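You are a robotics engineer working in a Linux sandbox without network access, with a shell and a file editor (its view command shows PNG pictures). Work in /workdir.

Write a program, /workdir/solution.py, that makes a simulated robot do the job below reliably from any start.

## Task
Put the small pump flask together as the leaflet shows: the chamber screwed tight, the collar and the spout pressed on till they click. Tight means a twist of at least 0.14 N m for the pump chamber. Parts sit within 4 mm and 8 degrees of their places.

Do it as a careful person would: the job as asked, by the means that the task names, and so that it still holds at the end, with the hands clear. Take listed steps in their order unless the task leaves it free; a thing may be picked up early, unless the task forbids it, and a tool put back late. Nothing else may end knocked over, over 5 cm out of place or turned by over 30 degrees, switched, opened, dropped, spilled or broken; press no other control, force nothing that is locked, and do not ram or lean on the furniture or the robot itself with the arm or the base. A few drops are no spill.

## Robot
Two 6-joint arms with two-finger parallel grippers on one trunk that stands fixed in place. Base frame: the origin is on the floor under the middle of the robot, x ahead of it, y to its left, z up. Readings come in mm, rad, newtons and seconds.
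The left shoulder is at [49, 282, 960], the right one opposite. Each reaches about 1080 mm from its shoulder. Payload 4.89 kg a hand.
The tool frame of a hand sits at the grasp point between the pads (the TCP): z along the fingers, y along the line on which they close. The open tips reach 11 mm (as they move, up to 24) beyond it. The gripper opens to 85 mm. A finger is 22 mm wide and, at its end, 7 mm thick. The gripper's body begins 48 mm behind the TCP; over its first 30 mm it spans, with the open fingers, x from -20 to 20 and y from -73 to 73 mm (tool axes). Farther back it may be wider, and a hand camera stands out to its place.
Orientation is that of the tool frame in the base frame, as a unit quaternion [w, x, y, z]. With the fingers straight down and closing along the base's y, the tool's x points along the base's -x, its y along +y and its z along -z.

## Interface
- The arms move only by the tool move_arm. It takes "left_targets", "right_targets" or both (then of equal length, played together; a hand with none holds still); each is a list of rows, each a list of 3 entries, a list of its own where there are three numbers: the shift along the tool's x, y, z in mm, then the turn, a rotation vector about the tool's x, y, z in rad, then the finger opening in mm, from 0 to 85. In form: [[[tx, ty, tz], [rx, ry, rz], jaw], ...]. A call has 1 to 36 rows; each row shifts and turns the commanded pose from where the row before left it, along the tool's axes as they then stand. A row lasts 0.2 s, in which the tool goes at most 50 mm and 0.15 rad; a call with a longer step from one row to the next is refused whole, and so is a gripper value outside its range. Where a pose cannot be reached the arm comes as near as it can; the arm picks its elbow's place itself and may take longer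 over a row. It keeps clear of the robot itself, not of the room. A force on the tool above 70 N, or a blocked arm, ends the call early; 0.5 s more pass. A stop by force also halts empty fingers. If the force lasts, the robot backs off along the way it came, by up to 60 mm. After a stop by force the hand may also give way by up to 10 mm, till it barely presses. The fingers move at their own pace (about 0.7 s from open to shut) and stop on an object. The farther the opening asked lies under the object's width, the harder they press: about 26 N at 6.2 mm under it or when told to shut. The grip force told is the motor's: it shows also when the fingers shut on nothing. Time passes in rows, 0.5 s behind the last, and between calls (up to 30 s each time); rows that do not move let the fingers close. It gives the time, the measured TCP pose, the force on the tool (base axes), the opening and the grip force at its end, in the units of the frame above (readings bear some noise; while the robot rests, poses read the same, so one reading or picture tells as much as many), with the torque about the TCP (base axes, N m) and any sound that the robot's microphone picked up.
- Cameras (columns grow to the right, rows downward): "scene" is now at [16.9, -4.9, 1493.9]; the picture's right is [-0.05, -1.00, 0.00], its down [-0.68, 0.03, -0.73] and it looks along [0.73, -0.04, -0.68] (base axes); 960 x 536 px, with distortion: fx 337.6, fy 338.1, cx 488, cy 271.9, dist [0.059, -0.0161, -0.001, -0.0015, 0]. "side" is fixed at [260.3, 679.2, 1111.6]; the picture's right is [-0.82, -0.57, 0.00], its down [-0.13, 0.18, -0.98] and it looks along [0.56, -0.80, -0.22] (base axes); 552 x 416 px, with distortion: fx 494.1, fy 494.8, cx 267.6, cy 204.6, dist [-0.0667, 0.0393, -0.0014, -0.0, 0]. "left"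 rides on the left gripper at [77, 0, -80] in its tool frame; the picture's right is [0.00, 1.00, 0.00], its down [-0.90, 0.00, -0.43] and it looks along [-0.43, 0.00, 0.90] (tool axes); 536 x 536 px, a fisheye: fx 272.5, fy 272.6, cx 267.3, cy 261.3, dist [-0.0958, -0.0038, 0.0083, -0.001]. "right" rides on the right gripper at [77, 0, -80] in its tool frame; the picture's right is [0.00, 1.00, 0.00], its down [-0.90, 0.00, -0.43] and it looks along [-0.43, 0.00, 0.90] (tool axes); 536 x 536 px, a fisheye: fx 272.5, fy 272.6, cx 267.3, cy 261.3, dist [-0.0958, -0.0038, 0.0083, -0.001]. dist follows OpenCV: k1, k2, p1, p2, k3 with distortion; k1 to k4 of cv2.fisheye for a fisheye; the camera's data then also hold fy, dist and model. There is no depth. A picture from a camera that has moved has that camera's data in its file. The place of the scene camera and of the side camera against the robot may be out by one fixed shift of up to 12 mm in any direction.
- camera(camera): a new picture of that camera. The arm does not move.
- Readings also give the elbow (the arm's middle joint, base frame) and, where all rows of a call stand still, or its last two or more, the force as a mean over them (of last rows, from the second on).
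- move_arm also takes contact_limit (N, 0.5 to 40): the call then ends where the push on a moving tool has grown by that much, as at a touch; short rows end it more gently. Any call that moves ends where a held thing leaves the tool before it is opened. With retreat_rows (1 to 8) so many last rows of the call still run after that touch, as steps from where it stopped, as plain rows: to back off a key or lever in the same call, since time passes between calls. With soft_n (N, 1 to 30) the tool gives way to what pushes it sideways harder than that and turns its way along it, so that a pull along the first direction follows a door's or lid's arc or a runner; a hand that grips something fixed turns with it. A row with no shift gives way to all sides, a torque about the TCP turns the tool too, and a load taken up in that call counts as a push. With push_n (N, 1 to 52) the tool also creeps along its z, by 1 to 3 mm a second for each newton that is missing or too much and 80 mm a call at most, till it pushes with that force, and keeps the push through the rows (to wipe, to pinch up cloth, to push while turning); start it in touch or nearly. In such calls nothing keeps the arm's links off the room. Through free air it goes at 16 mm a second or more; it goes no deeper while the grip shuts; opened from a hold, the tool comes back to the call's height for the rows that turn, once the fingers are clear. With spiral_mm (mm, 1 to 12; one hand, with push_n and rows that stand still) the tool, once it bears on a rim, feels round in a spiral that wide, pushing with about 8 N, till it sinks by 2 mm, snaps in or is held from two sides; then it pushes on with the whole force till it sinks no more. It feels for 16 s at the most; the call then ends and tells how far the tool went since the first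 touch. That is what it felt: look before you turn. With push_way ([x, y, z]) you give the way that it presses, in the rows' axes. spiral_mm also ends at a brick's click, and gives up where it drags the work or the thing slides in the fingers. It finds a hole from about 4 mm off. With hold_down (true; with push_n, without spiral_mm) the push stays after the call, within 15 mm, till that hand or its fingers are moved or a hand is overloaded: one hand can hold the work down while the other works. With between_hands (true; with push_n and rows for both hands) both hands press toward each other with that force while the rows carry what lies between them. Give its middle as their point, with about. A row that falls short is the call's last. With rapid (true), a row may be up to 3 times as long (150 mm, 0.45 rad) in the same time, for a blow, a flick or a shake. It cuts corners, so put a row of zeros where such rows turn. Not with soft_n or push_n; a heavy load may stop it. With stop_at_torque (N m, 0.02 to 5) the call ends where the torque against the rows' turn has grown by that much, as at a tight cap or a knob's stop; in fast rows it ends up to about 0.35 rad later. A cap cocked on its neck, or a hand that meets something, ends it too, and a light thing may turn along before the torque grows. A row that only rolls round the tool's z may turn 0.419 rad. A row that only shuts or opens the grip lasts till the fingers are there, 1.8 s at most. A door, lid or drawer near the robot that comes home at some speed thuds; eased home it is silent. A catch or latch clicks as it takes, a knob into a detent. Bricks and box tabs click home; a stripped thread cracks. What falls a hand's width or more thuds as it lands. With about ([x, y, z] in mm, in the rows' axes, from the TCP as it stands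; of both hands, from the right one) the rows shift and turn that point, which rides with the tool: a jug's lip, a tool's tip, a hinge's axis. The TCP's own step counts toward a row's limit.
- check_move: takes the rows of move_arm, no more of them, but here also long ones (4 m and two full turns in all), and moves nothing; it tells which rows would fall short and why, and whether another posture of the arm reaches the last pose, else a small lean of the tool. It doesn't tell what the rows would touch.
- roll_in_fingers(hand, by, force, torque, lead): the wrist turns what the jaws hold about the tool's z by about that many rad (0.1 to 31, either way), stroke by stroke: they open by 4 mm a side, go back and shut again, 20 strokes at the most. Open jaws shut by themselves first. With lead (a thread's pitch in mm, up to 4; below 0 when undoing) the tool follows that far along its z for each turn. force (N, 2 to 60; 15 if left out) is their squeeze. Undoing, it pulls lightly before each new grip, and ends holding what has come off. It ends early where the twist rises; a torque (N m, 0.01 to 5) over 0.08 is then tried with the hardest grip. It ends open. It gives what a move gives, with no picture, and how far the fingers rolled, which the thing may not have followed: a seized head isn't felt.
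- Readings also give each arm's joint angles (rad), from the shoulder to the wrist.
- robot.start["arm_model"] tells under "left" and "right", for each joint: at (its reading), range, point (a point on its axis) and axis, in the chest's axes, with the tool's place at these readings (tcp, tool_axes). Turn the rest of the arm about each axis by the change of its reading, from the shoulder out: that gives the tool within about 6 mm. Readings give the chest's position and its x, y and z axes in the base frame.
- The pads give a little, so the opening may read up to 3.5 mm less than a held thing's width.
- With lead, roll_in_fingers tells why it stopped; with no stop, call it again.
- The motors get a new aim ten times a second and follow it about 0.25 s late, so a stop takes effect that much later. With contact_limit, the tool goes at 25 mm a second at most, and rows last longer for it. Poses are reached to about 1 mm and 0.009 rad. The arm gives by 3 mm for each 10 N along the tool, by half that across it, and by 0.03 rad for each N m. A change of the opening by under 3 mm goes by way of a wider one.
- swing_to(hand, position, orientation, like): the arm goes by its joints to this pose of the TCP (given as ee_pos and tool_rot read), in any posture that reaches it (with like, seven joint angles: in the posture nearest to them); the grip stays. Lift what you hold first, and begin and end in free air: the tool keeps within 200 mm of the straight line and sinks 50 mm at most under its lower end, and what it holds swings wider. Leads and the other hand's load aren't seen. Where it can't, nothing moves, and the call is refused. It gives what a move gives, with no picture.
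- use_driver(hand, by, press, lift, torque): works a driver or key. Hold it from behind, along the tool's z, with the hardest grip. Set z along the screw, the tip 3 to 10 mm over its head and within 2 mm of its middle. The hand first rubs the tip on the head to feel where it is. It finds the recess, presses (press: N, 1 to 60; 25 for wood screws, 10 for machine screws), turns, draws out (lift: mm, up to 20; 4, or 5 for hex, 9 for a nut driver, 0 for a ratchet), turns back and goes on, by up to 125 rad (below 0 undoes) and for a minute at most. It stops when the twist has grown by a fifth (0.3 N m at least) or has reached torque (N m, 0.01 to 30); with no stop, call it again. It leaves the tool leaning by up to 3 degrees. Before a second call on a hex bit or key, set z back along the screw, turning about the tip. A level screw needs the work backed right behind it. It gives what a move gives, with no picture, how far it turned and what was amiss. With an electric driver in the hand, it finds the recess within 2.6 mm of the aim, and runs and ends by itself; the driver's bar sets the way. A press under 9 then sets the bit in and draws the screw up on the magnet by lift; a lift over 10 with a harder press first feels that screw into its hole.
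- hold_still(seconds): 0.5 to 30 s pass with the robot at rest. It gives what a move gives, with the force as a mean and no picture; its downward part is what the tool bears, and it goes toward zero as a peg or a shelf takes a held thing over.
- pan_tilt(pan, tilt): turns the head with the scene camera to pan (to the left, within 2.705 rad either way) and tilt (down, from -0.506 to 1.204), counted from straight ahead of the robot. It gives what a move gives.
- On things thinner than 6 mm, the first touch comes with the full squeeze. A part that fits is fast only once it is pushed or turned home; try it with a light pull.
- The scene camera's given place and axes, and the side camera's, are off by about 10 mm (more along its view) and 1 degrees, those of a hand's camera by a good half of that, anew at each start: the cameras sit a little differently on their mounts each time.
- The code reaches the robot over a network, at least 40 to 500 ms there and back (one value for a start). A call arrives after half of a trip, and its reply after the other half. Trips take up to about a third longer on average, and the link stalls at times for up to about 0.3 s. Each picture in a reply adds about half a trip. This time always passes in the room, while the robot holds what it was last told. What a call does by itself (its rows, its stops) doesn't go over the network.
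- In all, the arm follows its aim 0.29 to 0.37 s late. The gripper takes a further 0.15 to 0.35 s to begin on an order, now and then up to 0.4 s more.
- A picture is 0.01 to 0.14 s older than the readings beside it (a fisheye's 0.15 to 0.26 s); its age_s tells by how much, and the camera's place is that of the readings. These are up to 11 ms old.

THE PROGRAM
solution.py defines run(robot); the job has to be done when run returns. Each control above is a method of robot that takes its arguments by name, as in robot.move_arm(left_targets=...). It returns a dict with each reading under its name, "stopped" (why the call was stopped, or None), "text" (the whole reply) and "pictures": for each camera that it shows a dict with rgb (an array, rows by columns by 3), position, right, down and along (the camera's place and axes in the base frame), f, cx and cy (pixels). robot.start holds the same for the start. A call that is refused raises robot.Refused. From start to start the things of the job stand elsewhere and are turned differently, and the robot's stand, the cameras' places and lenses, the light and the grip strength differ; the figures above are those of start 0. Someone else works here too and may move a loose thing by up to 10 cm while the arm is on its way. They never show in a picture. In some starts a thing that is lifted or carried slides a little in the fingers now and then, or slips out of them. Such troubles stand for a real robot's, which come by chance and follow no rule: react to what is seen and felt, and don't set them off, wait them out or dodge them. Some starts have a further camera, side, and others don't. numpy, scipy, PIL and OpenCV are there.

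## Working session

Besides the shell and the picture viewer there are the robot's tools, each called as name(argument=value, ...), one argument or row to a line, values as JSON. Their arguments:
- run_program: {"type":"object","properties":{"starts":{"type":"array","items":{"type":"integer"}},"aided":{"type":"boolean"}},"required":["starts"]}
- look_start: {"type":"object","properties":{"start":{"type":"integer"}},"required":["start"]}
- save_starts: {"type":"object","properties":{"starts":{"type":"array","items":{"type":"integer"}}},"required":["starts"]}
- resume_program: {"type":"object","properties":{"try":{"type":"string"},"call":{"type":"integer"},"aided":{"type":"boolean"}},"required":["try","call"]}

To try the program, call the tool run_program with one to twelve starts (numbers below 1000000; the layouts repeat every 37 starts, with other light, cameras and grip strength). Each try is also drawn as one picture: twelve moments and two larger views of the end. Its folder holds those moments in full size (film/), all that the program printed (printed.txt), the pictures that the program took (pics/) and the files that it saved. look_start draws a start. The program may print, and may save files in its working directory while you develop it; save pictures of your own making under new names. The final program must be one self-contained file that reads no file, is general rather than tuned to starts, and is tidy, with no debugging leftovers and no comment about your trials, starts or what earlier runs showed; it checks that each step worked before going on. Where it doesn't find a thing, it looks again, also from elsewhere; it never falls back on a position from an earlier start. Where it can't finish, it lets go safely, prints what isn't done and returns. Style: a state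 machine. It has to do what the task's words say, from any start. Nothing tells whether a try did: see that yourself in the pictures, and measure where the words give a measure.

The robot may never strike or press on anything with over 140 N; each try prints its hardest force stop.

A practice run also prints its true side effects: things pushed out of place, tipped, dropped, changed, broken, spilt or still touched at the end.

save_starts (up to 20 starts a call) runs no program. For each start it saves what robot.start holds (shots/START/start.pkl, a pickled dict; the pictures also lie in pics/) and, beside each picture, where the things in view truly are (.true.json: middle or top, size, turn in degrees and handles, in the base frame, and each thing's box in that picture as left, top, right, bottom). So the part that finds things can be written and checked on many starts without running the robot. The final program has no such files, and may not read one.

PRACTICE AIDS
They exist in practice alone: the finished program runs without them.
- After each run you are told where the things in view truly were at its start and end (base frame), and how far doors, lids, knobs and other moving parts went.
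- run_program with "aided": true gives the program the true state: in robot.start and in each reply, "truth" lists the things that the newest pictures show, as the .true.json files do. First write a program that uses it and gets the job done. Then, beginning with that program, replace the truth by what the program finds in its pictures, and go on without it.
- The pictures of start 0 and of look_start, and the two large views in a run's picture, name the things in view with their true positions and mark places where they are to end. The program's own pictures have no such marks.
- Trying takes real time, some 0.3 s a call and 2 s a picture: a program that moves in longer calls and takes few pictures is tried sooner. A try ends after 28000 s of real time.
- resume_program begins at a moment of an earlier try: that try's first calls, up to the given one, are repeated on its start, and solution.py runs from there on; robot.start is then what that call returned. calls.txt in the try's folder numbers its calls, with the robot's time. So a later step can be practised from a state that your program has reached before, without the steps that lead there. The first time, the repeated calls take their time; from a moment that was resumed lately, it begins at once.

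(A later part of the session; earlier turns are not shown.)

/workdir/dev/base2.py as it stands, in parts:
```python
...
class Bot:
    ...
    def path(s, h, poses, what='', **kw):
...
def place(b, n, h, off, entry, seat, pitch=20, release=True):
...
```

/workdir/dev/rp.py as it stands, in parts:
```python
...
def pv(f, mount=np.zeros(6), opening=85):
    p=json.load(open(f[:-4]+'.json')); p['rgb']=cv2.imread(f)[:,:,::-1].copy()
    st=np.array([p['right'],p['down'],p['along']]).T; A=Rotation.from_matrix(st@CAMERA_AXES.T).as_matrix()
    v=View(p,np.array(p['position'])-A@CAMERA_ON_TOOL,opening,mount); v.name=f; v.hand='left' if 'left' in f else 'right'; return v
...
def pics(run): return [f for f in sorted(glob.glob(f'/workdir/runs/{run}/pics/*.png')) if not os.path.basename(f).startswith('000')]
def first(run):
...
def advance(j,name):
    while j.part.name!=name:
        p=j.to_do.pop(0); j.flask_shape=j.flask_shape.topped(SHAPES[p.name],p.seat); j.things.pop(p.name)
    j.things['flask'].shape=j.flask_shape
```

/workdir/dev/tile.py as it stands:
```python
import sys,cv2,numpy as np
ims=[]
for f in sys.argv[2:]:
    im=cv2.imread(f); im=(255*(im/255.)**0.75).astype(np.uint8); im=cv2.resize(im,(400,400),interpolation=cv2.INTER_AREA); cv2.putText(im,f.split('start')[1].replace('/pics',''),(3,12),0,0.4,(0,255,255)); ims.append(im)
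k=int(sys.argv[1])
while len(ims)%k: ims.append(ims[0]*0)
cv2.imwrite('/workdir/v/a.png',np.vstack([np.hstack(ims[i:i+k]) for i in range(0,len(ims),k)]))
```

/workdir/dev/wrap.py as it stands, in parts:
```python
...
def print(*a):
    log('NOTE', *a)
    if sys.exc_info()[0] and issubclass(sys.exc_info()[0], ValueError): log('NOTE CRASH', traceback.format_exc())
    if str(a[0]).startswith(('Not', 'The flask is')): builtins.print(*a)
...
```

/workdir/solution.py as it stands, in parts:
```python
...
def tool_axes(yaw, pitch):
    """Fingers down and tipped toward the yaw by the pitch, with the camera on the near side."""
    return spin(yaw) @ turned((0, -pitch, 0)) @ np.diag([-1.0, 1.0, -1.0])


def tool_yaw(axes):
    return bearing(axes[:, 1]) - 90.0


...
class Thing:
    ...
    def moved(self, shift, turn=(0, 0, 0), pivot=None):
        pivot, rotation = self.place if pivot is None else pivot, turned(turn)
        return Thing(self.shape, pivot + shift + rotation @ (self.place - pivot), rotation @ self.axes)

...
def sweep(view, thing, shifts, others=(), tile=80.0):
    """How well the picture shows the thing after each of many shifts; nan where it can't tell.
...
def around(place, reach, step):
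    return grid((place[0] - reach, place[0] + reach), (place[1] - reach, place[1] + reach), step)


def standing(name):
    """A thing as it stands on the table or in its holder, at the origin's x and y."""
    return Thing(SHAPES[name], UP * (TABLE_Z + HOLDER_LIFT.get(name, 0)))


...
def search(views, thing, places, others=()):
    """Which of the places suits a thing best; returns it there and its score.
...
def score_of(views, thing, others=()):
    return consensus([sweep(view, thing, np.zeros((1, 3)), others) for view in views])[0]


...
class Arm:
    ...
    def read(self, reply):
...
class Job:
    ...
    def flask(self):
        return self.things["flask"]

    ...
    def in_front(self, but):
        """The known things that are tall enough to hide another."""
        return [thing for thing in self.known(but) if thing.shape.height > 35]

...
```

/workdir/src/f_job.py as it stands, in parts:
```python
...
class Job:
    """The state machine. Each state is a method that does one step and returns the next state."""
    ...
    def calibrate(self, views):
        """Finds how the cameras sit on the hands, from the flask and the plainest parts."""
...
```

run_program(
  starts=[57,58,59,60,65,66,67,32,33,34,35,36],
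  aided=false,
)

```text
start 57: the program ran to its end; ended at 684 s after 339 calls; force stops 0; side effects: none; picture: runs/039_start57/film.png
truly, at the start (base frame, mm): small pump flask middle [850.0, 9.0, 817.0], turned -88.0 degrees; neck gasket middle [716.0, 116.0, 747.0], turned -69.0 degrees; short siphon middle [886.0, 263.0, 827.0], turned -78.0 degrees; air valve middle [748.0, 229.0, 756.0], turned -78.0 degrees; pump spring middle [683.0, -80.0, 757.0], turned -61.0 degrees; pump bellows middle [885.0, -120.0, 760.0], turned -94.0 degrees; red plunger middle [759.0, -210.0, 752.0], turned -94.0 degrees; pump chamber middle [834.0, 167.0, 764.0], turned -80.0 degrees; top collar middle [891.0, -203.0, 751.0], turned -82.0 degrees; flask spout middle [742.0, -67.0, 751.0], turned -146.0 degrees; wooden valve holder middle [748.0, 229.0, 748.0], turned -78.0 degrees
truly, at the end (base frame, mm): small pump flask middle [847.0, 12.0, 817.0], turned -93.0 degrees; neck gasket middle [849.0, 31.0, 891.0], turned -75.0 degrees; short siphon middle [848.0, 31.0, 843.0], turned -102.0 degrees; air valve middle [848.0, 32.0, 916.0], turned -90.0 degrees; pump spring middle [849.0, 31.0, 924.0], turned -59.0 degrees; pump bellows middle [849.0, 30.0, 926.0], turned -98.0 degrees; red plunger middle [849.0, 30.0, 954.0], turned -82.0 degrees; pump chamber middle [849.0, 30.0, 907.0], turned 86.0 degrees; top collar middle [849.0, 30.0, 943.0], turned -67.0 degrees; flask spout middle [785.0, 35.0, 891.0], turned -94.0 degrees; wooden valve holder middle [748.0, 227.0, 748.0], turned -78.0 degrees; new seal middle [780.0, 440.0, 744.0], turned 180.0 degrees; black thumb nut middle [745.0, 530.0, 747.0], turned 180.0 degrees; wooden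 siphon holder middle [886.0, 263.0, 770.0], turned -78.0 degrees; brass ring nut middle [920.0, 380.0, 746.0], turned 180.0 degrees
spout: the spout is not where it was
The flask is together.

start 58: the program ran to its end; ended at 681 s after 319 calls; force stops 0; side effects: none; picture: runs/039_start58/film.png
truly, at the start (base frame, mm): small pump flask middle [863.0, -7.0, 817.0], turned -111.0 degrees; neck gasket middle [734.0, 102.0, 747.0], turned -92.0 degrees; short siphon middle [871.0, 273.0, 827.0], turned -105.0 degrees; air valve middle [690.0, 221.0, 756.0], turned -93.0 degrees; pump spring middle [680.0, -99.0, 757.0], turned -91.0 degrees; pump bellows middle [875.0, -133.0, 760.0], turned -85.0 degrees; red plunger middle [694.0, -189.0, 752.0], turned -103.0 degrees; pump chamber middle [819.0, 144.0, 764.0], turned -97.0 degrees; top collar middle [825.0, -227.0, 751.0], turned -73.0 degrees; flask spout middle [723.0, 25.0, 751.0], turned -167.0 degrees; wooden valve holder middle [690.0, 221.0, 748.0], turned -93.0 degrees; wooden siphon holder middle [871.0, 274.0, 770.0], turned -105.0 degrees; new seal middle [780.0, 440.0, 744.0], turned 180.0 degrees; black thumb nut middle [745.0, 530.0, 747.0], turned 180.0 degrees; brass ring nut middle [920.0, 380.0, 746.0], turned 180.0 degrees
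truly, at the end (base frame, mm): small pump flask middle [860.0, -5.0, 817.0], turned -112.0 degrees; neck gasket middle [867.0, 12.0, 891.0], turned -109.0 degrees; short siphon middle [866.0, 12.0, 843.0], turned -126.0 degrees; air valve middle [866.0, 12.0, 916.0], turned -115.0 degrees; pump spring middle [867.0, 13.0, 924.0], turned -86.0 degrees; pump bellows middle [867.0, 12.0, 926.0], turned -92.0 degrees; red plunger middle [866.0, 12.0, 954.0], turned -96.0 degrees; pump chamber middle [867.0, 12.0, 907.0], turned 71.0 degrees; top collar middle [867.0, 12.0, 943.0], turned -59.0 degrees; flask spout middle [808.0, 36.0, 891.0], turned -113.0 degrees; wooden valve holder middle [690.0, 222.0, 748.0], turned -93.0 degrees; new seal middle [780.0, 440.0, 744.0], turned 180.0 degrees; black thumb nut middle [745.0, 530.0, 747.0], turned 180.0 degrees; wooden siphon holder middle [871.0, 273.0, 770.0], turned -105.0 degrees
The flask is together.

start 59: the program ran to its end; ended at 592 s after 287 calls; force stops 0; side effects: none; picture: runs/039_start59/film.png
truly, at the start (base frame, mm): small pump flask middle [830.0, -5.0, 817.0], turned -91.0 degrees; neck gasket middle [710.0, 115.0, 747.0], turned -100.0 degrees; short siphon middle [830.0, 219.0, 827.0], turned -110.0 degrees; air valve middle [737.0, 204.0, 756.0], turned -79.0 degrees; pump spring middle [713.0, -128.0, 757.0], turned -122.0 degrees; pump bellows middle [810.0, -121.0, 760.0], turned -91.0 degrees; red plunger middle [771.0, -216.0, 752.0], turned -121.0 degrees; pump chamber middle [845.0, 119.0, 764.0], turned -91.0 degrees; top collar middle [891.0, -199.0, 751.0], turned -98.0 degrees; flask spout middle [736.0, 29.0, 751.0], turned -167.0 degrees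; wooden valve holder middle [737.0, 204.0, 748.0], turned -79.0 degrees; wooden siphon holder middle [830.0, 219.0, 770.0], turned -110.0 degrees
truly, at the end (base frame, mm): small pump flask middle [830.0, -5.0, 817.0], turned -91.0 degrees; neck gasket middle [710.0, 115.0, 747.0], turned -100.0 degrees; short siphon middle [830.0, 219.0, 827.0], turned -110.0 degrees; air valve middle [737.0, 204.0, 756.0], turned -79.0 degrees; pump spring middle [713.0, -128.0, 757.0], turned -122.0 degrees; pump bellows middle [810.0, -121.0, 760.0], turned -91.0 degrees; red plunger middle [771.0, -216.0, 752.0], turned -121.0 degrees; pump chamber middle [845.0, 119.0, 764.0], turned -91.0 degrees; top collar middle [891.0, -199.0, 751.0], turned -98.0 degrees; flask spout middle [736.0, 29.0, 751.0], turned -167.0 degrees; wooden valve holder middle [737.0, 204.0, 748.0], turned -79.0 degrees; new seal middle [780.0, 440.0, 744.0], turned 180.0 degrees; black thumb nut middle [745.0, 530.0, 747.0], turned 180.0 degrees; wooden siphon holder middle [830.0, 219.0, 770.0], turned -110.0 degrees
gasket: the gasket is not where it was
gasket: the gasket is not where it was
gasket: the gasket is not where it was
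gasket: the gasket is not where it was
gasket: the gasket is not where it was
gasket: the gasket is not where it was
gasket: the gasket is not where it was
gasket: the gasket is not where it was
gasket: the gasket is not where it was
gasket: the gasket is not where it was
gasket: the gasket is not where it was
gasket: the gasket is not where it was
gasket: the gasket is not where it was
Not fitted: gasket, siphon, chamber, valve, spring, bellows, plunger, collar, spout

start 60: the program ran to its end; ended at 824 s after 357 calls; force stops 0; side effects: none; picture: runs/039_start60/film.png
truly, at the start (base frame, mm): small pump flask middle [861.0, -9.0, 817.0], turned -74.0 degrees; neck gasket middle [735.0, 110.0, 747.0], turned -80.0 degrees; short siphon middle [847.0, 229.0, 827.0], turned -105.0 degrees; air valve middle [713.0, 181.0, 756.0], turned -69.0 degrees; pump spring middle [713.0, -137.0, 757.0], turned -106.0 degrees; pump bellows middle [880.0, -140.0, 760.0], turned -79.0 degrees; red plunger middle [770.0, -217.0, 752.0], turned -97.0 degrees; pump chamber middle [833.0, 134.0, 764.0], turned -101.0 degrees; top collar middle [962.0, -228.0, 751.0], turned -66.0 degrees; flask spout middle [750.0, -54.0, 751.0], turned 158.0 degrees; wooden valve holder middle [713.0, 181.0, 748.0], turned -69.0 degrees; wooden siphon holder middle [847.0, 229.0, 770.0], turned -105.0 degrees; new seal middle [780.0, 440.0, 744.0], turned 180.0 degrees; brass ring nut middle [920.0, 380.0, 746.0], turned 180.0 degrees; black thumb nut middle [745.0, 530.0, 747.0], turned 180.0 degrees; flask leaflet middle [1039.0, 105.0, 883.0], turned -90.0 degrees
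truly, at the end (base frame, mm): small pump flask middle [858.0, -8.0, 817.0], turned -78.0 degrees; neck gasket middle [854.0, 10.0, 891.0], turned -82.0 degrees; short siphon middle [854.0, 10.0, 843.0], turned -120.0 degrees; air valve middle [855.0, 10.0, 916.0], turned -77.0 degrees; pump spring middle [854.0, 10.0, 924.0], turned -101.0 degrees; pump bellows middle [855.0, 10.0, 926.0], turned -71.0 degrees; red plunger middle [854.0, 10.0, 954.0], turned -86.0 degrees; pump chamber middle [854.0, 10.0, 907.0], turned 69.0 degrees; top collar middle [854.0, 10.0, 943.0], turned -50.0 degrees; flask spout middle [792.0, -3.0, 891.0], turned -77.0 degrees; wooden valve holder middle [713.0, 181.0, 748.0], turned -69.0 degrees; new seal middle [780.0, 440.0, 744.0], turned 180.0 degrees; black thumb nut middle [745.0, 530.0, 747.0], turned 180.0 degrees; wooden siphon holder middle [847.0, 229.0, 770.0], turned -105.0 degrees
gasket: the gasket is not where it was
The flask is together.

start 65: the program ran to its end; ended at 682 s after 311 calls; force stops 0; side effects: none; picture: runs/039_start65/film.png
truly, at the start (base frame, mm): small pump flask middle [858.0, -3.0, 817.0], turned -101.0 degrees; neck gasket middle [726.0, 154.0, 747.0], turned -99.0 degrees; short siphon middle [823.0, 249.0, 827.0], turned -94.0 degrees; air valve middle [712.0, 222.0, 756.0], turned -93.0 degrees; pump spring middle [835.0, -215.0, 757.0], turned -101.0 degrees; pump bellows middle [836.0, -149.0, 760.0], turned -84.0 degrees; red plunger middle [762.0, -210.0, 752.0], turned -108.0 degrees; pump chamber middle [861.0, 129.0, 764.0], turned -84.0 degrees; top collar middle [935.0, -175.0, 751.0], turned -73.0 degrees; flask spout middle [713.0,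 19.0, 751.0], turned -140.0 degrees; wooden valve holder middle [712.0, 222.0, 748.0], turned -93.0 degrees
truly, at the end (base frame, mm): small pump flask middle [856.0, -1.0, 817.0], turned -106.0 degrees; neck gasket middle [861.0, 17.0, 891.0], turned -81.0 degrees; short siphon middle [860.0, 17.0, 843.0], turned -113.0 degrees; air valve middle [860.0, 16.0, 916.0], turned -102.0 degrees; pump spring middle [861.0, 17.0, 924.0], turned -117.0 degrees; pump bellows middle [861.0, 17.0, 926.0], turned -73.0 degrees; red plunger middle [861.0, 16.0, 954.0], turned -96.0 degrees; pump chamber middle [861.0, 17.0, 907.0], turned 104.0 degrees; top collar middle [861.0, 17.0, 943.0], turned -60.0 degrees; flask spout middle [800.0, 34.0, 891.0], turned -106.0 degrees; wooden valve holder middle [712.0, 222.0, 748.0], turned -93.0 degrees; new seal middle [780.0, 440.0, 744.0], turned 180.0 degrees; wooden siphon holder middle [823.0, 249.0, 770.0], turned -94.0 degrees; black thumb nut middle [745.0, 530.0, 747.0], turned 180.0 degrees
The flask is together.

start 66: the program ran to its end; ended at 820 s after 344 calls; force stops 0; side effects: none; picture: runs/039_start66/film.png
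truly, at the start (base frame, mm): small pump flask middle [877.0, -17.0, 817.0], turned -88.0 degrees; neck gasket middle [769.0, 86.0, 747.0], turned -90.0 degrees; short siphon middle [882.0, 256.0, 827.0], turned -73.0 degrees; air valve middle [774.0, 234.0, 756.0], turned -106.0 degrees; pump spring middle [771.0, -155.0, 757.0], turned -102.0 degrees; pump bellows middle [849.0, -144.0, 760.0], turned -89.0 degrees; red plunger middle [775.0, -221.0, 752.0], turned -102.0 degrees; pump chamber middle [849.0, 130.0, 764.0], turned -126.0 degrees; top collar middle [936.0, -179.0, 751.0], turned -74.0 degrees; flask spout middle [701.0, -6.0, 751.0], turned -169.0 degrees; wooden valve holder middle [774.0, 234.0, 748.0], turned -106.0 degrees; wooden siphon holder middle [882.0, 256.0, 770.0], turned -73.0 degrees; new seal middle [780.0, 440.0, 744.0], turned 180.0 degrees
truly, at the end (base frame, mm): small pump flask middle [876.0, -18.0, 817.0], turned -92.0 degrees; neck gasket middle [877.0, 1.0, 891.0], turned -92.0 degrees; short siphon middle [877.0, 0.0, 843.0], turned -101.0 degrees; air valve middle [877.0, 1.0, 916.0], turned -119.0 degrees; pump spring middle [877.0, 1.0, 924.0], turned -79.0 degrees; pump bellows middle [877.0, 1.0, 926.0], turned -74.0 degrees; red plunger middle [877.0, 0.0, 954.0], turned -90.0 degrees; pump chamber middle [876.0, 1.0, 907.0], turned 47.0 degrees; top collar middle [876.0, 1.0, 943.0], turned -61.0 degrees; flask spout middle [813.0, 2.0, 891.0], turned -91.0 degrees; wooden valve holder middle [774.0, 234.0, 748.0], turned -106.0 degrees; new seal middle [780.0, 440.0, 744.0], turned 180.0 degrees; black thumb nut middle [745.0, 530.0, 747.0], turned 180.0 degrees; wooden siphon holder middle [882.0, 256.0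, 770.0], turned -73.0 degrees
bellows: it slipped out of the fingers
The flask is together.

start 67: the program ran to its end; ended at 729 s after 340 calls; force stops 0; side effects: none; picture: runs/039_start67/film.png
truly, at the start (base frame, mm): small pump flask middle [861.0, -8.0, 817.0], turned -75.0 degrees; neck gasket middle [723.0, 142.0, 747.0], turned -56.0 degrees; short siphon middle [835.0, 231.0, 827.0], turned -61.0 degrees; air valve middle [718.0, 233.0, 756.0], turned -99.0 degrees; pump spring middle [783.0, -157.0, 757.0], turned -74.0 degrees; pump bellows middle [878.0, -133.0, 760.0], turned -89.0 degrees; red plunger middle [705.0, -218.0, 752.0], turned -72.0 degrees; pump chamber middle [862.0, 134.0, 764.0], turned -92.0 degrees; top collar middle [873.0, -207.0, 751.0], turned -82.0 degrees; flask spout middle [732.0, 21.0, 751.0], turned 179.0 degrees; wooden valve holder middle [718.0, 233.0, 748.0], turned -99.0 degrees; wooden siphon holder middle [835.0, 231.0, 770.0], turned -61.0 degrees
truly, at the end (base frame, mm): small pump flask middle [858.0, -9.0, 817.0], turned -80.0 degrees; neck gasket middle [854.0, 10.0, 891.0], turned -55.0 degrees; short siphon middle [854.0, 9.0, 843.0], turned -66.0 degrees; air valve middle [854.0, 9.0, 916.0], turned -110.0 degrees; pump spring middle [855.0, 9.0, 924.0], turned -66.0 degrees; pump bellows middle [855.0, 10.0, 926.0], turned -109.0 degrees; red plunger middle [855.0, 9.0, 954.0], turned -61.0 degrees; pump chamber middle [855.0, 10.0, 907.0], turned 94.0 degrees; top collar middle [855.0, 10.0, 943.0], turned -72.0 degrees; flask spout middle [792.0, -2.0, 891.0], turned -78.0 degrees; wooden valve holder middle [718.0, 233.0, 748.0], turned -99.0 degrees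; new seal middle [780.0, 440.0, 744.0], turned 180.0 degrees; black thumb nut middle [745.0, 530.0, 747.0], turned 180.0 degrees; wooden siphon holder middle [835.0, 231.0, 770.0], turned -61.0 degrees
collar: the collar is not where it was
The flask is together.

start 32: the program ran to its end; ended at 794 s after 344 calls; force stops 0; side effects: none; picture: runs/039_start32/film.png
truly, at the start (base frame, mm): small pump flask middle [851.0, -3.0, 817.0], turned -78.0 degrees; neck gasket middle [732.0, 117.0, 747.0], turned -120.0 degrees; short siphon middle [910.0, 175.0, 827.0], turned -90.0 degrees; air valve middle [808.0, 269.0, 756.0], turned -94.0 degrees; pump spring middle [735.0, -57.0, 757.0], turned -93.0 degrees; pump bellows middle [841.0, -183.0, 760.0], turned -111.0 degrees; red plunger middle [747.0, -224.0, 752.0], turned -103.0 degrees; pump chamber middle [821.0, 168.0, 764.0], turned -105.0 degrees; top collar middle [938.0, -202.0, 751.0], turned -92.0 degrees; flask spout middle [705.0, 21.0, 751.0], turned 160.0 degrees; wooden valve holder middle [808.0, 269.0, 748.0], turned -94.0 degrees; new seal middle [780.0, 440.0, 744.0], turned 180.0 degrees; wooden siphon holder middle [909.0, 175.0, 770.0], turned -90.0 degrees; brass ring nut middle [920.0, 380.0, 746.0], turned 180.0 degrees; black thumb nut middle [745.0, 530.0, 747.0], turned 180.0 degrees; flask leaflet middle [1044.0, 181.0, 883.0], turned -92.0 degrees
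truly, at the end (base frame, mm): small pump flask middle [849.0, -3.0, 817.0], turned -85.0 degrees; neck gasket middle [847.0, 15.0, 891.0], turned -131.0 degrees; short siphon middle [846.0, 15.0, 843.0], turned -101.0 degrees; air valve middle [847.0, 15.0, 916.0], turned -109.0 degrees; pump spring middle [847.0, 15.0, 924.0], turned -92.0 degrees; pump bellows middle [847.0, 16.0, 926.0], turned -99.0 degrees; red plunger middle [847.0, 16.0, 954.0], turned -90.0 degrees; pump chamber middle [847.0, 16.0, 907.0], turned 66.0 degrees; top collar middle [847.0, 16.0, 943.0], turned -77.0 degrees; flask spout middle [784.0, 9.0, 891.0], turned -81.0 degrees; new seal middle [780.0, 440.0, 744.0], turned 180.0 degrees; wooden valve holder middle [808.0, 269.0, 748.0], turned -94.0 degrees; black thumb nut middle [745.0, 530.0, 747.0], turned 180.0 degrees; brass ring nut middle [920.0, 380.0, 746.0], turned 180.0 degrees
gasket: the fingers did not get hold of it
The flask is together.

start 33: the program ran to its end; ended at 715 s after 343 calls; force stops 0; side effects: none; picture: runs/039_start33/film.png
truly, at the start (base frame, mm): small pump flask middle [898.0, -21.0, 817.0], turned -93.0 degrees; neck gasket middle [703.0, 22.0, 747.0], turned -111.0 degrees; short siphon middle [840.0, 260.0, 827.0], turned -116.0 degrees; air valve middle [806.0, 167.0, 756.0], turned -60.0 degrees; pump spring middle [825.0, -148.0, 757.0], turned -101.0 degrees; pump bellows middle [898.0, -158.0, 760.0], turned -56.0 degrees; red plunger middle [707.0, -202.0, 752.0], turned -65.0 degrees; pump chamber middle [930.0, 147.0, 764.0], turned -93.0 degrees; top collar middle [802.0, -220.0, 751.0], turned -67.0 degrees; flask spout middle [788.0, 43.0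, 751.0], turned 173.0 degrees
truly, at the end (base frame, mm): small pump flask middle [896.0, -14.0, 817.0], turned -100.0 degrees; neck gasket middle [899.0, 4.0, 891.0], turned -111.0 degrees; short siphon middle [899.0, 4.0, 843.0], turned -139.0 degrees; air valve middle [898.0, 4.0, 916.0], turned -67.0 degrees; pump spring middle [899.0, 4.0, 924.0], turned -107.0 degrees; pump bellows middle [899.0, 4.0, 926.0], turned -47.0 degrees; red plunger middle [900.0, 4.0, 954.0], turned -56.0 degrees; pump chamber middle [899.0, 4.0, 907.0], turned 71.0 degrees; top collar middle [899.0, 4.0, 943.0], turned -54.0 degrees; flask spout middle [836.0, 14.0, 891.0], turned -99.0 degrees; new seal middle [780.0, 440.0, 744.0], turned 180.0 degrees; wooden siphon holder middle [840.0, 261.0, 770.0], turned -116.0 degrees; black thumb nut middle [745.0, 530.0, 747.0], turned 180.0 degrees; wooden valve holder middle [807.0, 167.0, 748.0], turned -60.0 degrees; brass ring nut middle [920.0, 380.0, 746.0], turned 180.0 degrees
spout: the fingers did not get hold of it
The flask is together.

start 34: the program ran to its end; ended at 820 s after 343 calls; force stops 0; side effects: none; picture: runs/039_start34/film.png
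truly, at the start (base frame, mm): small pump flask middle [907.0, -26.0, 817.0], turned -91.0 degrees; neck gasket middle [693.0, 13.0, 747.0], turned -105.0 degrees; short siphon middle [862.0, 227.0, 827.0], turned -119.0 degrees; air valve middle [724.0, 200.0, 756.0], turned -113.0 degrees; pump spring middle [819.0, -230.0, 757.0], turned -103.0 degrees; pump bellows middle [781.0, -55.0, 760.0], turned -86.0 degrees; red plunger middle [739.0, -196.0, 752.0], turned -86.0 degrees; pump chamber middle [854.0, 96.0, 764.0], turned -90.0 degrees; top collar middle [891.0, -182.0, 751.0], turned -63.0 degrees; flask spout middle [684.0, -66.0, 751.0], turned -164.0 degrees; wooden valve holder middle [724.0, 200.0, 748.0], turned -113.0 degrees
truly, at the end (base frame, mm): small pump flask middle [908.0, -28.0, 817.0], turned -134.0 degrees; neck gasket middle [921.0, -15.0, 891.0], turned -123.0 degrees; short siphon middle [921.0, -16.0, 843.0], turned -173.0 degrees; air valve middle [921.0, -16.0, 916.0], turned -121.0 degrees; pump spring middle [921.0, -15.0, 924.0], turned -90.0 degrees; pump bellows middle [920.0, -15.0, 926.0], turned -87.0 degrees; red plunger middle [920.0, -15.0, 954.0], turned -79.0 degrees; pump chamber middle [921.0, -15.0, 907.0], turned 45.0 degrees; top collar middle [921.0, -15.0, 943.0], turned -54.0 degrees; flask spout middle [875.0, 29.0, 891.0], turned -134.0 degrees; wooden valve holder middle [725.0, 201.0, 748.0], turned -113.0 degrees; new seal middle [780.0, 440.0, 744.0], turned 180.0 degrees; black thumb nut middle [745.0, 530.0, 747.0], turned 180.0 degrees; wooden siphon holder middle [861.0, 227.0, 770.0], turned -119.0 degrees
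The flask is together.

start 35: the program ran to its end; ended at 620 s after 311 calls; force stops 0; side effects: none; picture: runs/039_start35/film.png
truly, at the start (base frame, mm): small pump flask middle [904.0, 5.0, 817.0], turned -94.0 degrees; neck gasket middle [711.0, 70.0, 747.0], turned -93.0 degrees; short siphon middle [870.0, 271.0, 827.0], turned -124.0 degrees; air valve middle [766.0, 265.0, 756.0], turned -67.0 degrees; pump spring middle [686.0, -9.0, 757.0], turned -115.0 degrees; pump bellows middle [809.0, -127.0, 760.0], turned -89.0 degrees; red plunger middle [736.0, -209.0, 752.0], turned -115.0 degrees; pump chamber middle [870.0, 171.0, 764.0], turned -90.0 degrees; top collar middle [934.0, -158.0, 751.0], turned -66.0 degrees; flask spout middle [780.0, -52.0, 751.0], turned -175.0 degrees; wooden valve holder middle [766.0, 265.0, 748.0], turned -67.0 degrees; new seal middle [780.0, 440.0, 744.0], turned 180.0 degrees; wooden siphon holder middle [870.0, 271.0, 770.0], turned -124.0 degrees
truly, at the end (base frame, mm): small pump flask middle [903.0, 5.0, 817.0], turned -95.0 degrees; neck gasket middle [905.0, 23.0, 891.0], turned -91.0 degrees; short siphon middle [905.0, 23.0, 843.0], turned -137.0 degrees; air valve middle [905.0, 23.0, 916.0], turned -80.0 degrees; pump spring middle [905.0, 22.0, 924.0], turned -106.0 degrees; pump bellows middle [904.0, 23.0, 926.0], turned -79.0 degrees; red plunger middle [905.0, 23.0, 954.0], turned -105.0 degrees; pump chamber middle [905.0, 23.0, 907.0], turned 81.0 degrees; top collar middle [905.0, 23.0, 943.0], turned -54.0 degrees; flask spout middle [841.0, 29.0, 891.0], turned -95.0 degrees; wooden valve holder middle [766.0, 266.0, 748.0], turned -67.0 degrees; new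 seal middle [780.0, 440.0, 744.0], turned 180.0 degrees; black thumb nut middle [745.0, 530.0, 747.0], turned 180.0 degrees; wooden siphon holder middle [870.0, 271.0, 770.0], turned -124.0 degrees
The flask is together.

start 36: the program ran to its end; ended at 667 s after 310 calls; force stops 0; side effects: none; picture: runs/039_start36/film.png
truly, at the start (base frame, mm): small pump flask middle [832.0, -15.0, 817.0], turned -98.0 degrees; neck gasket middle [717.0, 80.0, 747.0], turned -78.0 degrees; short siphon middle [847.0, 256.0, 827.0], turned -56.0 degrees; air valve middle [724.0, 192.0, 756.0], turned -106.0 degrees; pump spring middle [853.0, -229.0, 757.0], turned -80.0 degrees; pump bellows middle [832.0, -148.0, 760.0], turned -89.0 degrees; red plunger middle [756.0, -210.0, 752.0], turned -104.0 degrees; pump chamber middle [866.0, 140.0, 764.0], turned -94.0 degrees; top collar middle [920.0, -208.0, 751.0], turned -78.0 degrees; flask spout middle [710.0, -70.0, 751.0], turned 170.0 degrees; wooden valve holder middle [724.0, 192.0, 748.0], turned -106.0 degrees
truly, at the end (base frame, mm): small pump flask middle [828.0, -11.0, 817.0], turned -104.0 degrees; neck gasket middle [833.0, 7.0, 891.0], turned -87.0 degrees; short siphon middle [833.0, 7.0, 843.0], turned -73.0 degrees; air valve middle [833.0, 7.0, 916.0], turned -114.0 degrees; pump spring middle [832.0, 6.0, 924.0], turned -64.0 degrees; pump bellows middle [833.0, 6.0, 926.0], turned -79.0 degrees; red plunger middle [833.0, 6.0, 954.0], turned -92.0 degrees; pump chamber middle [833.0, 6.0, 907.0], turned 71.0 degrees; top collar middle [833.0, 6.0, 943.0], turned -63.0 degrees; flask spout middle [771.0, 21.0, 891.0], turned -102.0 degrees; wooden valve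 holder middle [724.0, 193.0, 748.0], turned -106.0 degrees; new seal middle [780.0, 440.0, 744.0], turned 180.0 degrees; black thumb nut middle [745.0, 530.0, 747.0], turned 180.0 degrees; wooden siphon holder middle [847.0, 256.0, 770.0], turned -56.0 degrees
The flask is together.
```

```bash
cd /workdir && export OMP_NUM_THREADS=1 && cp -r src src_v39 && cp solution.py dev/sol_v39.py && cat > dev/e102.py <<'P'
exec(open('/workdir/dev/rp.py').read())
from multiprocessing import Pool
def one(run):
    j=first(run); out=[]; P=pics(run); K=[int(os.path.basename(f)[:3]) for f in P]
    if '59' in run:
        out.append(str({n:(t.place[:2],round(score_of(j.first,t,j.in_front(n)),2)) for n,t in j.things.items()}))
        for k in (K[8],K[17],K[26]):
            v=j.view(k,62); t=j.things['gasket']; out.append(f'{k} {v.tcp} {search([v],t,around(t.heart,30,1.5),j.in_front("gasket"))[1]}')
        t=standing('gasket').moved((710,115,0)); out.append(str([sweep(v,t,np.zeros((1,3)),j.in_front('gasket')) for v in j.first]))
        os.system('python dev/tile.py 3 '+' '.join([P[0]]+P[4:9]))
    else:
        advance(j,'valve')
        for k in K[20:38]:
            v=j.view(k)
            f,s=search([v],j.flask,around(j.flask.heart,15,1.5)); j.things['flask']=f if s>0.2 else j.flask
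            out.append(f'{k} {v.tcp} y{tool_yaw(v.tool_axes):.0f} p{math.degrees(math.acos(-v.tool_axes[2,2])):.0f} flask {f.place} {f.yaw:.0f} {s:.2f}')
    return out
with Pool(2) as P: R=P.map(one,['039_start59','039_start34'],1)
for o in R: print(*o,sep='\n')
P
time python dev/e102.py; sed -n 84,175p runs/039_start34/calls.txt | sed 's/ s move_arm//' | tr '\n' ';'; echo; grep -A45 "== screw" runs/037_start259/log.txt | tail -22 | cut -c1-130;  grep -B18 "== release chamber" runs/037_start259/log.txt | cut -c1-150
```

```text
84 237.5 s check_move;85 240.0;86 242.2;87 242.5 s camera;88 244.2;89 247.4;90 249.0;91 249.2 s camera;92 251.7;93 254.9;94 256.5;95 259.5;96 259.8 s check_move;97 260.1 s check_move;98 262.0;99 262.3 s camera;100 265.0;101 266.3;102 268.5;103 270.0;104 274.6;105 277.4;106 277.6 s camera;107 281.8;108 283.1;109 285.9;110 287.4;111 291.9;112 294.7;113 295.0 s camera;114 299.1;115 300.4;116 302.6;117 304.1;118 308.6;119 311.6;120 311.9 s camera;121 316.0;122 317.4;123 319.5;124 321.0;125 325.6;126 328.5;127 328.8 s camera;128 332.9;129 334.2;130 336.4;131 337.9;132 342.5;133 345.3;134 345.5 s camera;135 349.8;136 351.2;137 354.2;138 355.7;139 360.2;140 363.0;141 363.2 s camera;142 367.4;143 368.7;144 370.9;145 372.4;146 376.9;147 379.8;148 380.1 s camera;149 384.2;150 385.7;151 387.9;152 389.4;153 394.0;154 397.0;155 397.2 s camera;156 401.4;157 402.7;158 405.5;159 407.1;160 411.7;161 414.7;162 415.0 s camera;163 419.2;164 420.5;165 423.4;166 424.9;167 429.4;168 432.0;169 432.4 s camera;170 436.5;171 438.0;172 440.2;173 441.7;174 444.5;175 446.2;
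  #112 [270] l 24r stop_at [846.7, 20.2, 933.8] y-87 p21 F [ 1.3 -2.8  7.9] Tz 0.04 w 56.8  
  #113 [273] l 3r  [846.7, 20.1, 933.8] y-87 p21 F [0.2 0.1 0.2] Tz -0.01 w 85.1  
  #114 pic 029_chamber_screw
     seek flask 0.34 [847.1  16.2 740. ] y170 
  #115 [279] l 20r  [844.3, 16.2, 930.5] y33 p20 F [ 0.2  0.2 -0.2] Tz -0.01 w 85.1  
  #116 [280] l 2r  [843.3, 14.4, 934.5] y33 p20 F [-0.3 -0.2 -0.1] Tz 0.0 w 85.1  
  #117 [282] l 3r  [843.0, 14.2, 934.9] y33 p20 F [ 0.9 -1.2  0.5] Tz 0.02 w 57.9  
  #118 [284] l 3r  [843.5, 14.0, 934.7] y33 p20 F [ 1.5 -2.7  5.6] Tz 0.03 w 57.9  
  #119 [290] l 24r stop_at [846.4, 21.3, 934.2] y-87 p20 F [ 1.4 -3.2  4.5] Tz 0.05 w 57.9  
  #120 [292] l 3r  [846.6, 20.9, 934.1] y-87 p20 F [ 0.3 -0.1  0.2] Tz 0.01 w 84.9  
  #121 pic 030_chamber_screw
     seek flask 0.39 [847.2  16.8 740. ] y170 
  #122 [298] l 20r  [843.4, 16.9, 931.4] y33 p20 F [ 0.5 -0.1  0.2] Tz -0.01 w 84.9  
  #123 [299] l 2r  [843.0, 14.9, 933.2] y33 p20 F [ 0.4 -0.1  0.1] Tz -0.02 w 84.9  
  #124 [302] l 3r  [843.3, 14.5, 933.6] y33 p20 F [ 0.5 -1.8  0.1] Tz -0.01 w 57.7  
  #125 [303] l 3r  [843.3, 14.4, 933.6] y33 p20 F [ 1.4 -3.5  6.2] Tz 0.03 w 57.7  
  #126 [309] l 24r stop_at [846.7, 20.8, 932.6] y-87 p20 F [ 1.  -2.5  3.6] Tz 0.01 w 57.7  
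  #127 [311] l 3r  [846.7, 20.8, 932.6] y-87 p20 F [ 0.2 -0.   0.3] Tz -0.03 w 85.1  
  #128 pic 031_chamber_screw
     seek flask 0.39 [847.   16.8 740. ] y170 
  #129 [317] l 20r  [843.0, 17.0, 930.8] y33 p20 F [ 0.2  0.3 -1.1] Tz -0.02 w 85.1  
  #130 [318] l 2r  [842.9, 15.4, 932.3] y33 p20 F [-0.6  0.4 -0.4] Tz -0.01 w 85.1  
  #139 [341] l 3r  [843.0, 14.7, 932.2] y32 p20 F [ 0.7 -1.   6.2] Tz -0.04 w 57.8  
  #140 [346] l 24r stop_at [846.0, 21.1, 931.4] y-87 p21 F [ 1.5 -3.3  6.4] Tz 0.03 w 57.8  
  #141 [349] l 3r  [846.1, 21.1, 931.4] y-87 p21 F [-0.   0.   0.3] Tz 0.03 w 85.2  
  #142 pic 033_chamber_screw
     seek flask 0.42 [846.3  17.2 740. ] y170 
  #143 [355] l 20r  [842.6, 17.2, 927.9] y33 p20 F [-0.1 -0.6  0. ] Tz 0.0 w 85.2  
  #144 [356] l 2r  [841.8, 15.6, 931.1] y33 p20 F [-0.2 -0.6  0.7] Tz 0.03 w 85.2  
  #145 [358] l 3r  [841.8, 15.4, 932.0] y33 p20 F [ 0.6 -1.4  0.2] Tz -0.01 w 57.7  
  #146 [360] l 3r  [841.9, 14.8, 931.5] y33 p20 F [ 0.8 -3.   5.8] Tz 0.04 w 57.7  
  #147 [363] l 24r stop_at [841.4, 18.9, 930.9] y-20 p21 F [ 0.7 -0.6  0.7] Tz -0.23 w 57.7 the torque grew by the amount asked; the 
  #148 [365] l 4r  [841.4, 18.9, 930.8] y-20 p21 F [-0.4  0.7  8.1] Tz -0.14 w 57.7  
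  #149 [366] l 3r  [841.3, 19.0, 930.8] y-21 p21 F [-0.2  0.1 11.9] Tz 0.21 w 57.7  
  #150 [368] l 3r  [841.4, 19.2, 930.8] y-23 p21 F [-0.7 -0.2 11.7] Tz 0.23 w 57.7  
  #151 [370] l 3r  [841.5, 19.4, 930.7] y-25 p21 F [-0.9 -0.6 11.6] Tz 0.25 w 57.7  
  #152 [371] l 3r  [841.7, 19.3, 930.6] y-27 p21 F [-1.3 -0.9 11.4] Tz 0.22 w 57.7  
  #153 [373] l 3r  [841.8, 19.5, 930.6] y-29 p21 F [-1.2 -0.6 11.4] Tz 0.25 w 57.7  
  #154 [374] l 3r  [842.1, 19.9, 930.5] y-31 p21 F [-1.1 -0.2 13. ] Tz 0.6 w 57.7  
  #155 [376] l 2r  [842.5, 19.9, 930.6] y-31 p21 F [0.  2.4 3.7] Tz 0.24 w 57.7  
== release chamber @155multiprocessing.pool.RemoteTraceback: 
"""
Traceback (most recent call last):
  File "/workdir/dev/e102.py", line 4, in one
    j=first(run); out=[]; P=pics(run); K=[int(os.path.basename(f)[:3]) for f in P]
  File "<string>", line 16, in first
  File "f_job", line 267, in calibrate
Setback: the views of a hand camera do not agree
"""

The above exception was the direct cause of the following exception:

Traceback (most recent call last):
  File "/workdir/dev/e102.py", line 18, in <module>
    with Pool(2) as P: R=P.map(one,['039_start59','039_start34'],1)
                         ~~~~~^^^^^^^^^^^^^^^^^^^^^^^^^^^^^^^^^^^^^
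Setback: the views of a hand camera do not agree

real	0m24.299s
user	0m28.922s
sys	0m0.378s
```

View /workdir/v/a.png

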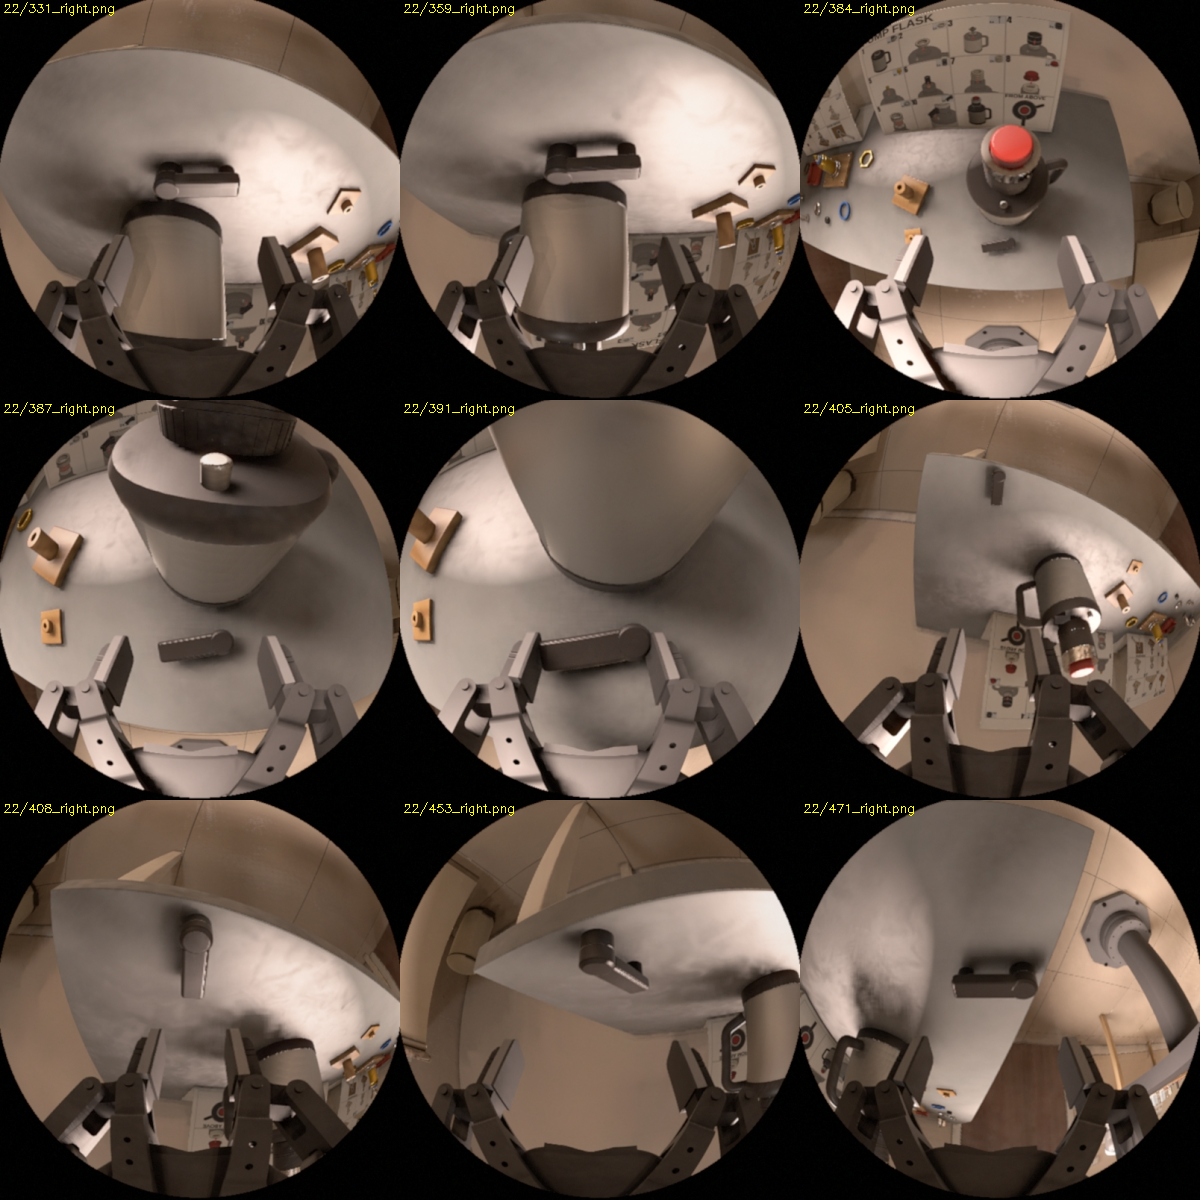

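```bash
cd /workdir && export OMP_NUM_THREADS=1 && for s in 59 34; do ls runs/039_start$s/pics/*.png | xargs -n1 basename | head -44 | tr '\n' ' ' | sed 's/.png//g; s/_left/l/g; s/_right/r/g'; echo; done; ls v/first*; python dev/tile.py 3 $(ls runs/039_start59/pics/*.png | grep -v /000 | head -9)
cat > dev/e103.py <<'P'
exec(open('/workdir/dev/rp.py').read())
_f=fine_mount
def fine_mount(v,t,m):
    r=_f(v,t,m); print('mount',m,'->',*r); return r
j=Job(Fake); V=[pv(f) for f in pics(sys.argv[1])[:8]]
try: j.calibrate({j.arms[0]:V[:4],j.arms[1]:V[4:]})
except Setback as e: print(e)
print({n:t.place[:2] for n,t in j.things.items()})
P
python dev/e103.py 039_start59 > v/o1 & python dev/e103.py 039_start34; wait; cat v/o1
```

```text
000l 000r 000_scene 000_side 003r 006r 008r 011r 015l 017l 020l 022l 026l 032r 034r 037r 039r 043l 046l 048l 051l 055l 061r 063r 066r 068r 072l 074l 077l 079l 083l 088r 090r 093r 095r 099l 101l 103l 106l 109l 114r 116r 119r 121r 
000l 000r 000_scene 000_side 004r 006r 009r 011r 015l 018l 020l 023l 027l 030l 035l 043l 048l 060l 064l 066l 071l 078l 083l 091l 094l 097l 101l 108l 113l 121l 130l 138l 146l 154l 161l 169l 177l 185l 193l 200l 217l 221l 223l 227l 
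v/first_038_start22.pk
v/first_038_start28.pk
v/first_038_start29.pk
v/first_038_start30.pk
v/first_039_start34.pk
mount [ 6.49  5.15 -0.65  0.02  0.2  -0.17] -> [ 6.22  5.53  0.1   0.14  0.2  -0.02] 0.6443932641950268
mount [ 8.98  7.35  5.53 -0.06  0.26  0.12] -> [9.   8.15 5.2  0.03 0.22 0.25] 0.6755529656153418
{'flask': array([908.54,  -7.1 ]), 'plunger': array([ 739.65, -196.62]), 'gasket': array([693.35,  12.65]), 'valve': array([724.2 , 198.73]), 'bellows': array([780.61, -55.08]), 'collar': array([ 891.96, -182.63]), 'chamber': array([853.41,  95.87])}
mount [ 0.54  8.07  1.77 -0.34 -0.07  0.27] -> [-0.02  7.68  3.02 -0.34  0.14  0.05] 0.6218828173395887
mount [ 2.01 -1.61 -4.24  0.17 -1.16  1.92] -> [-1.25 -3.39 -7.67  0.18  0.    0.08] 0.42633690651792916
the views of a hand camera do not agree
{'flask': array([830.2 ,  14.28]), 'plunger': array([ 769.6 , -216.48]), 'valve': array([741.79, 202.56]), 'collar': array([ 890.4 , -200.02]), 'gasket': array([709.19, 115.25]), 'bellows': array([ 808.97, -120.62]), 'chamber': array([844.18, 114.83])}xargs: basename: terminated by signal 13
xargs: basename: terminated by signal 13
```

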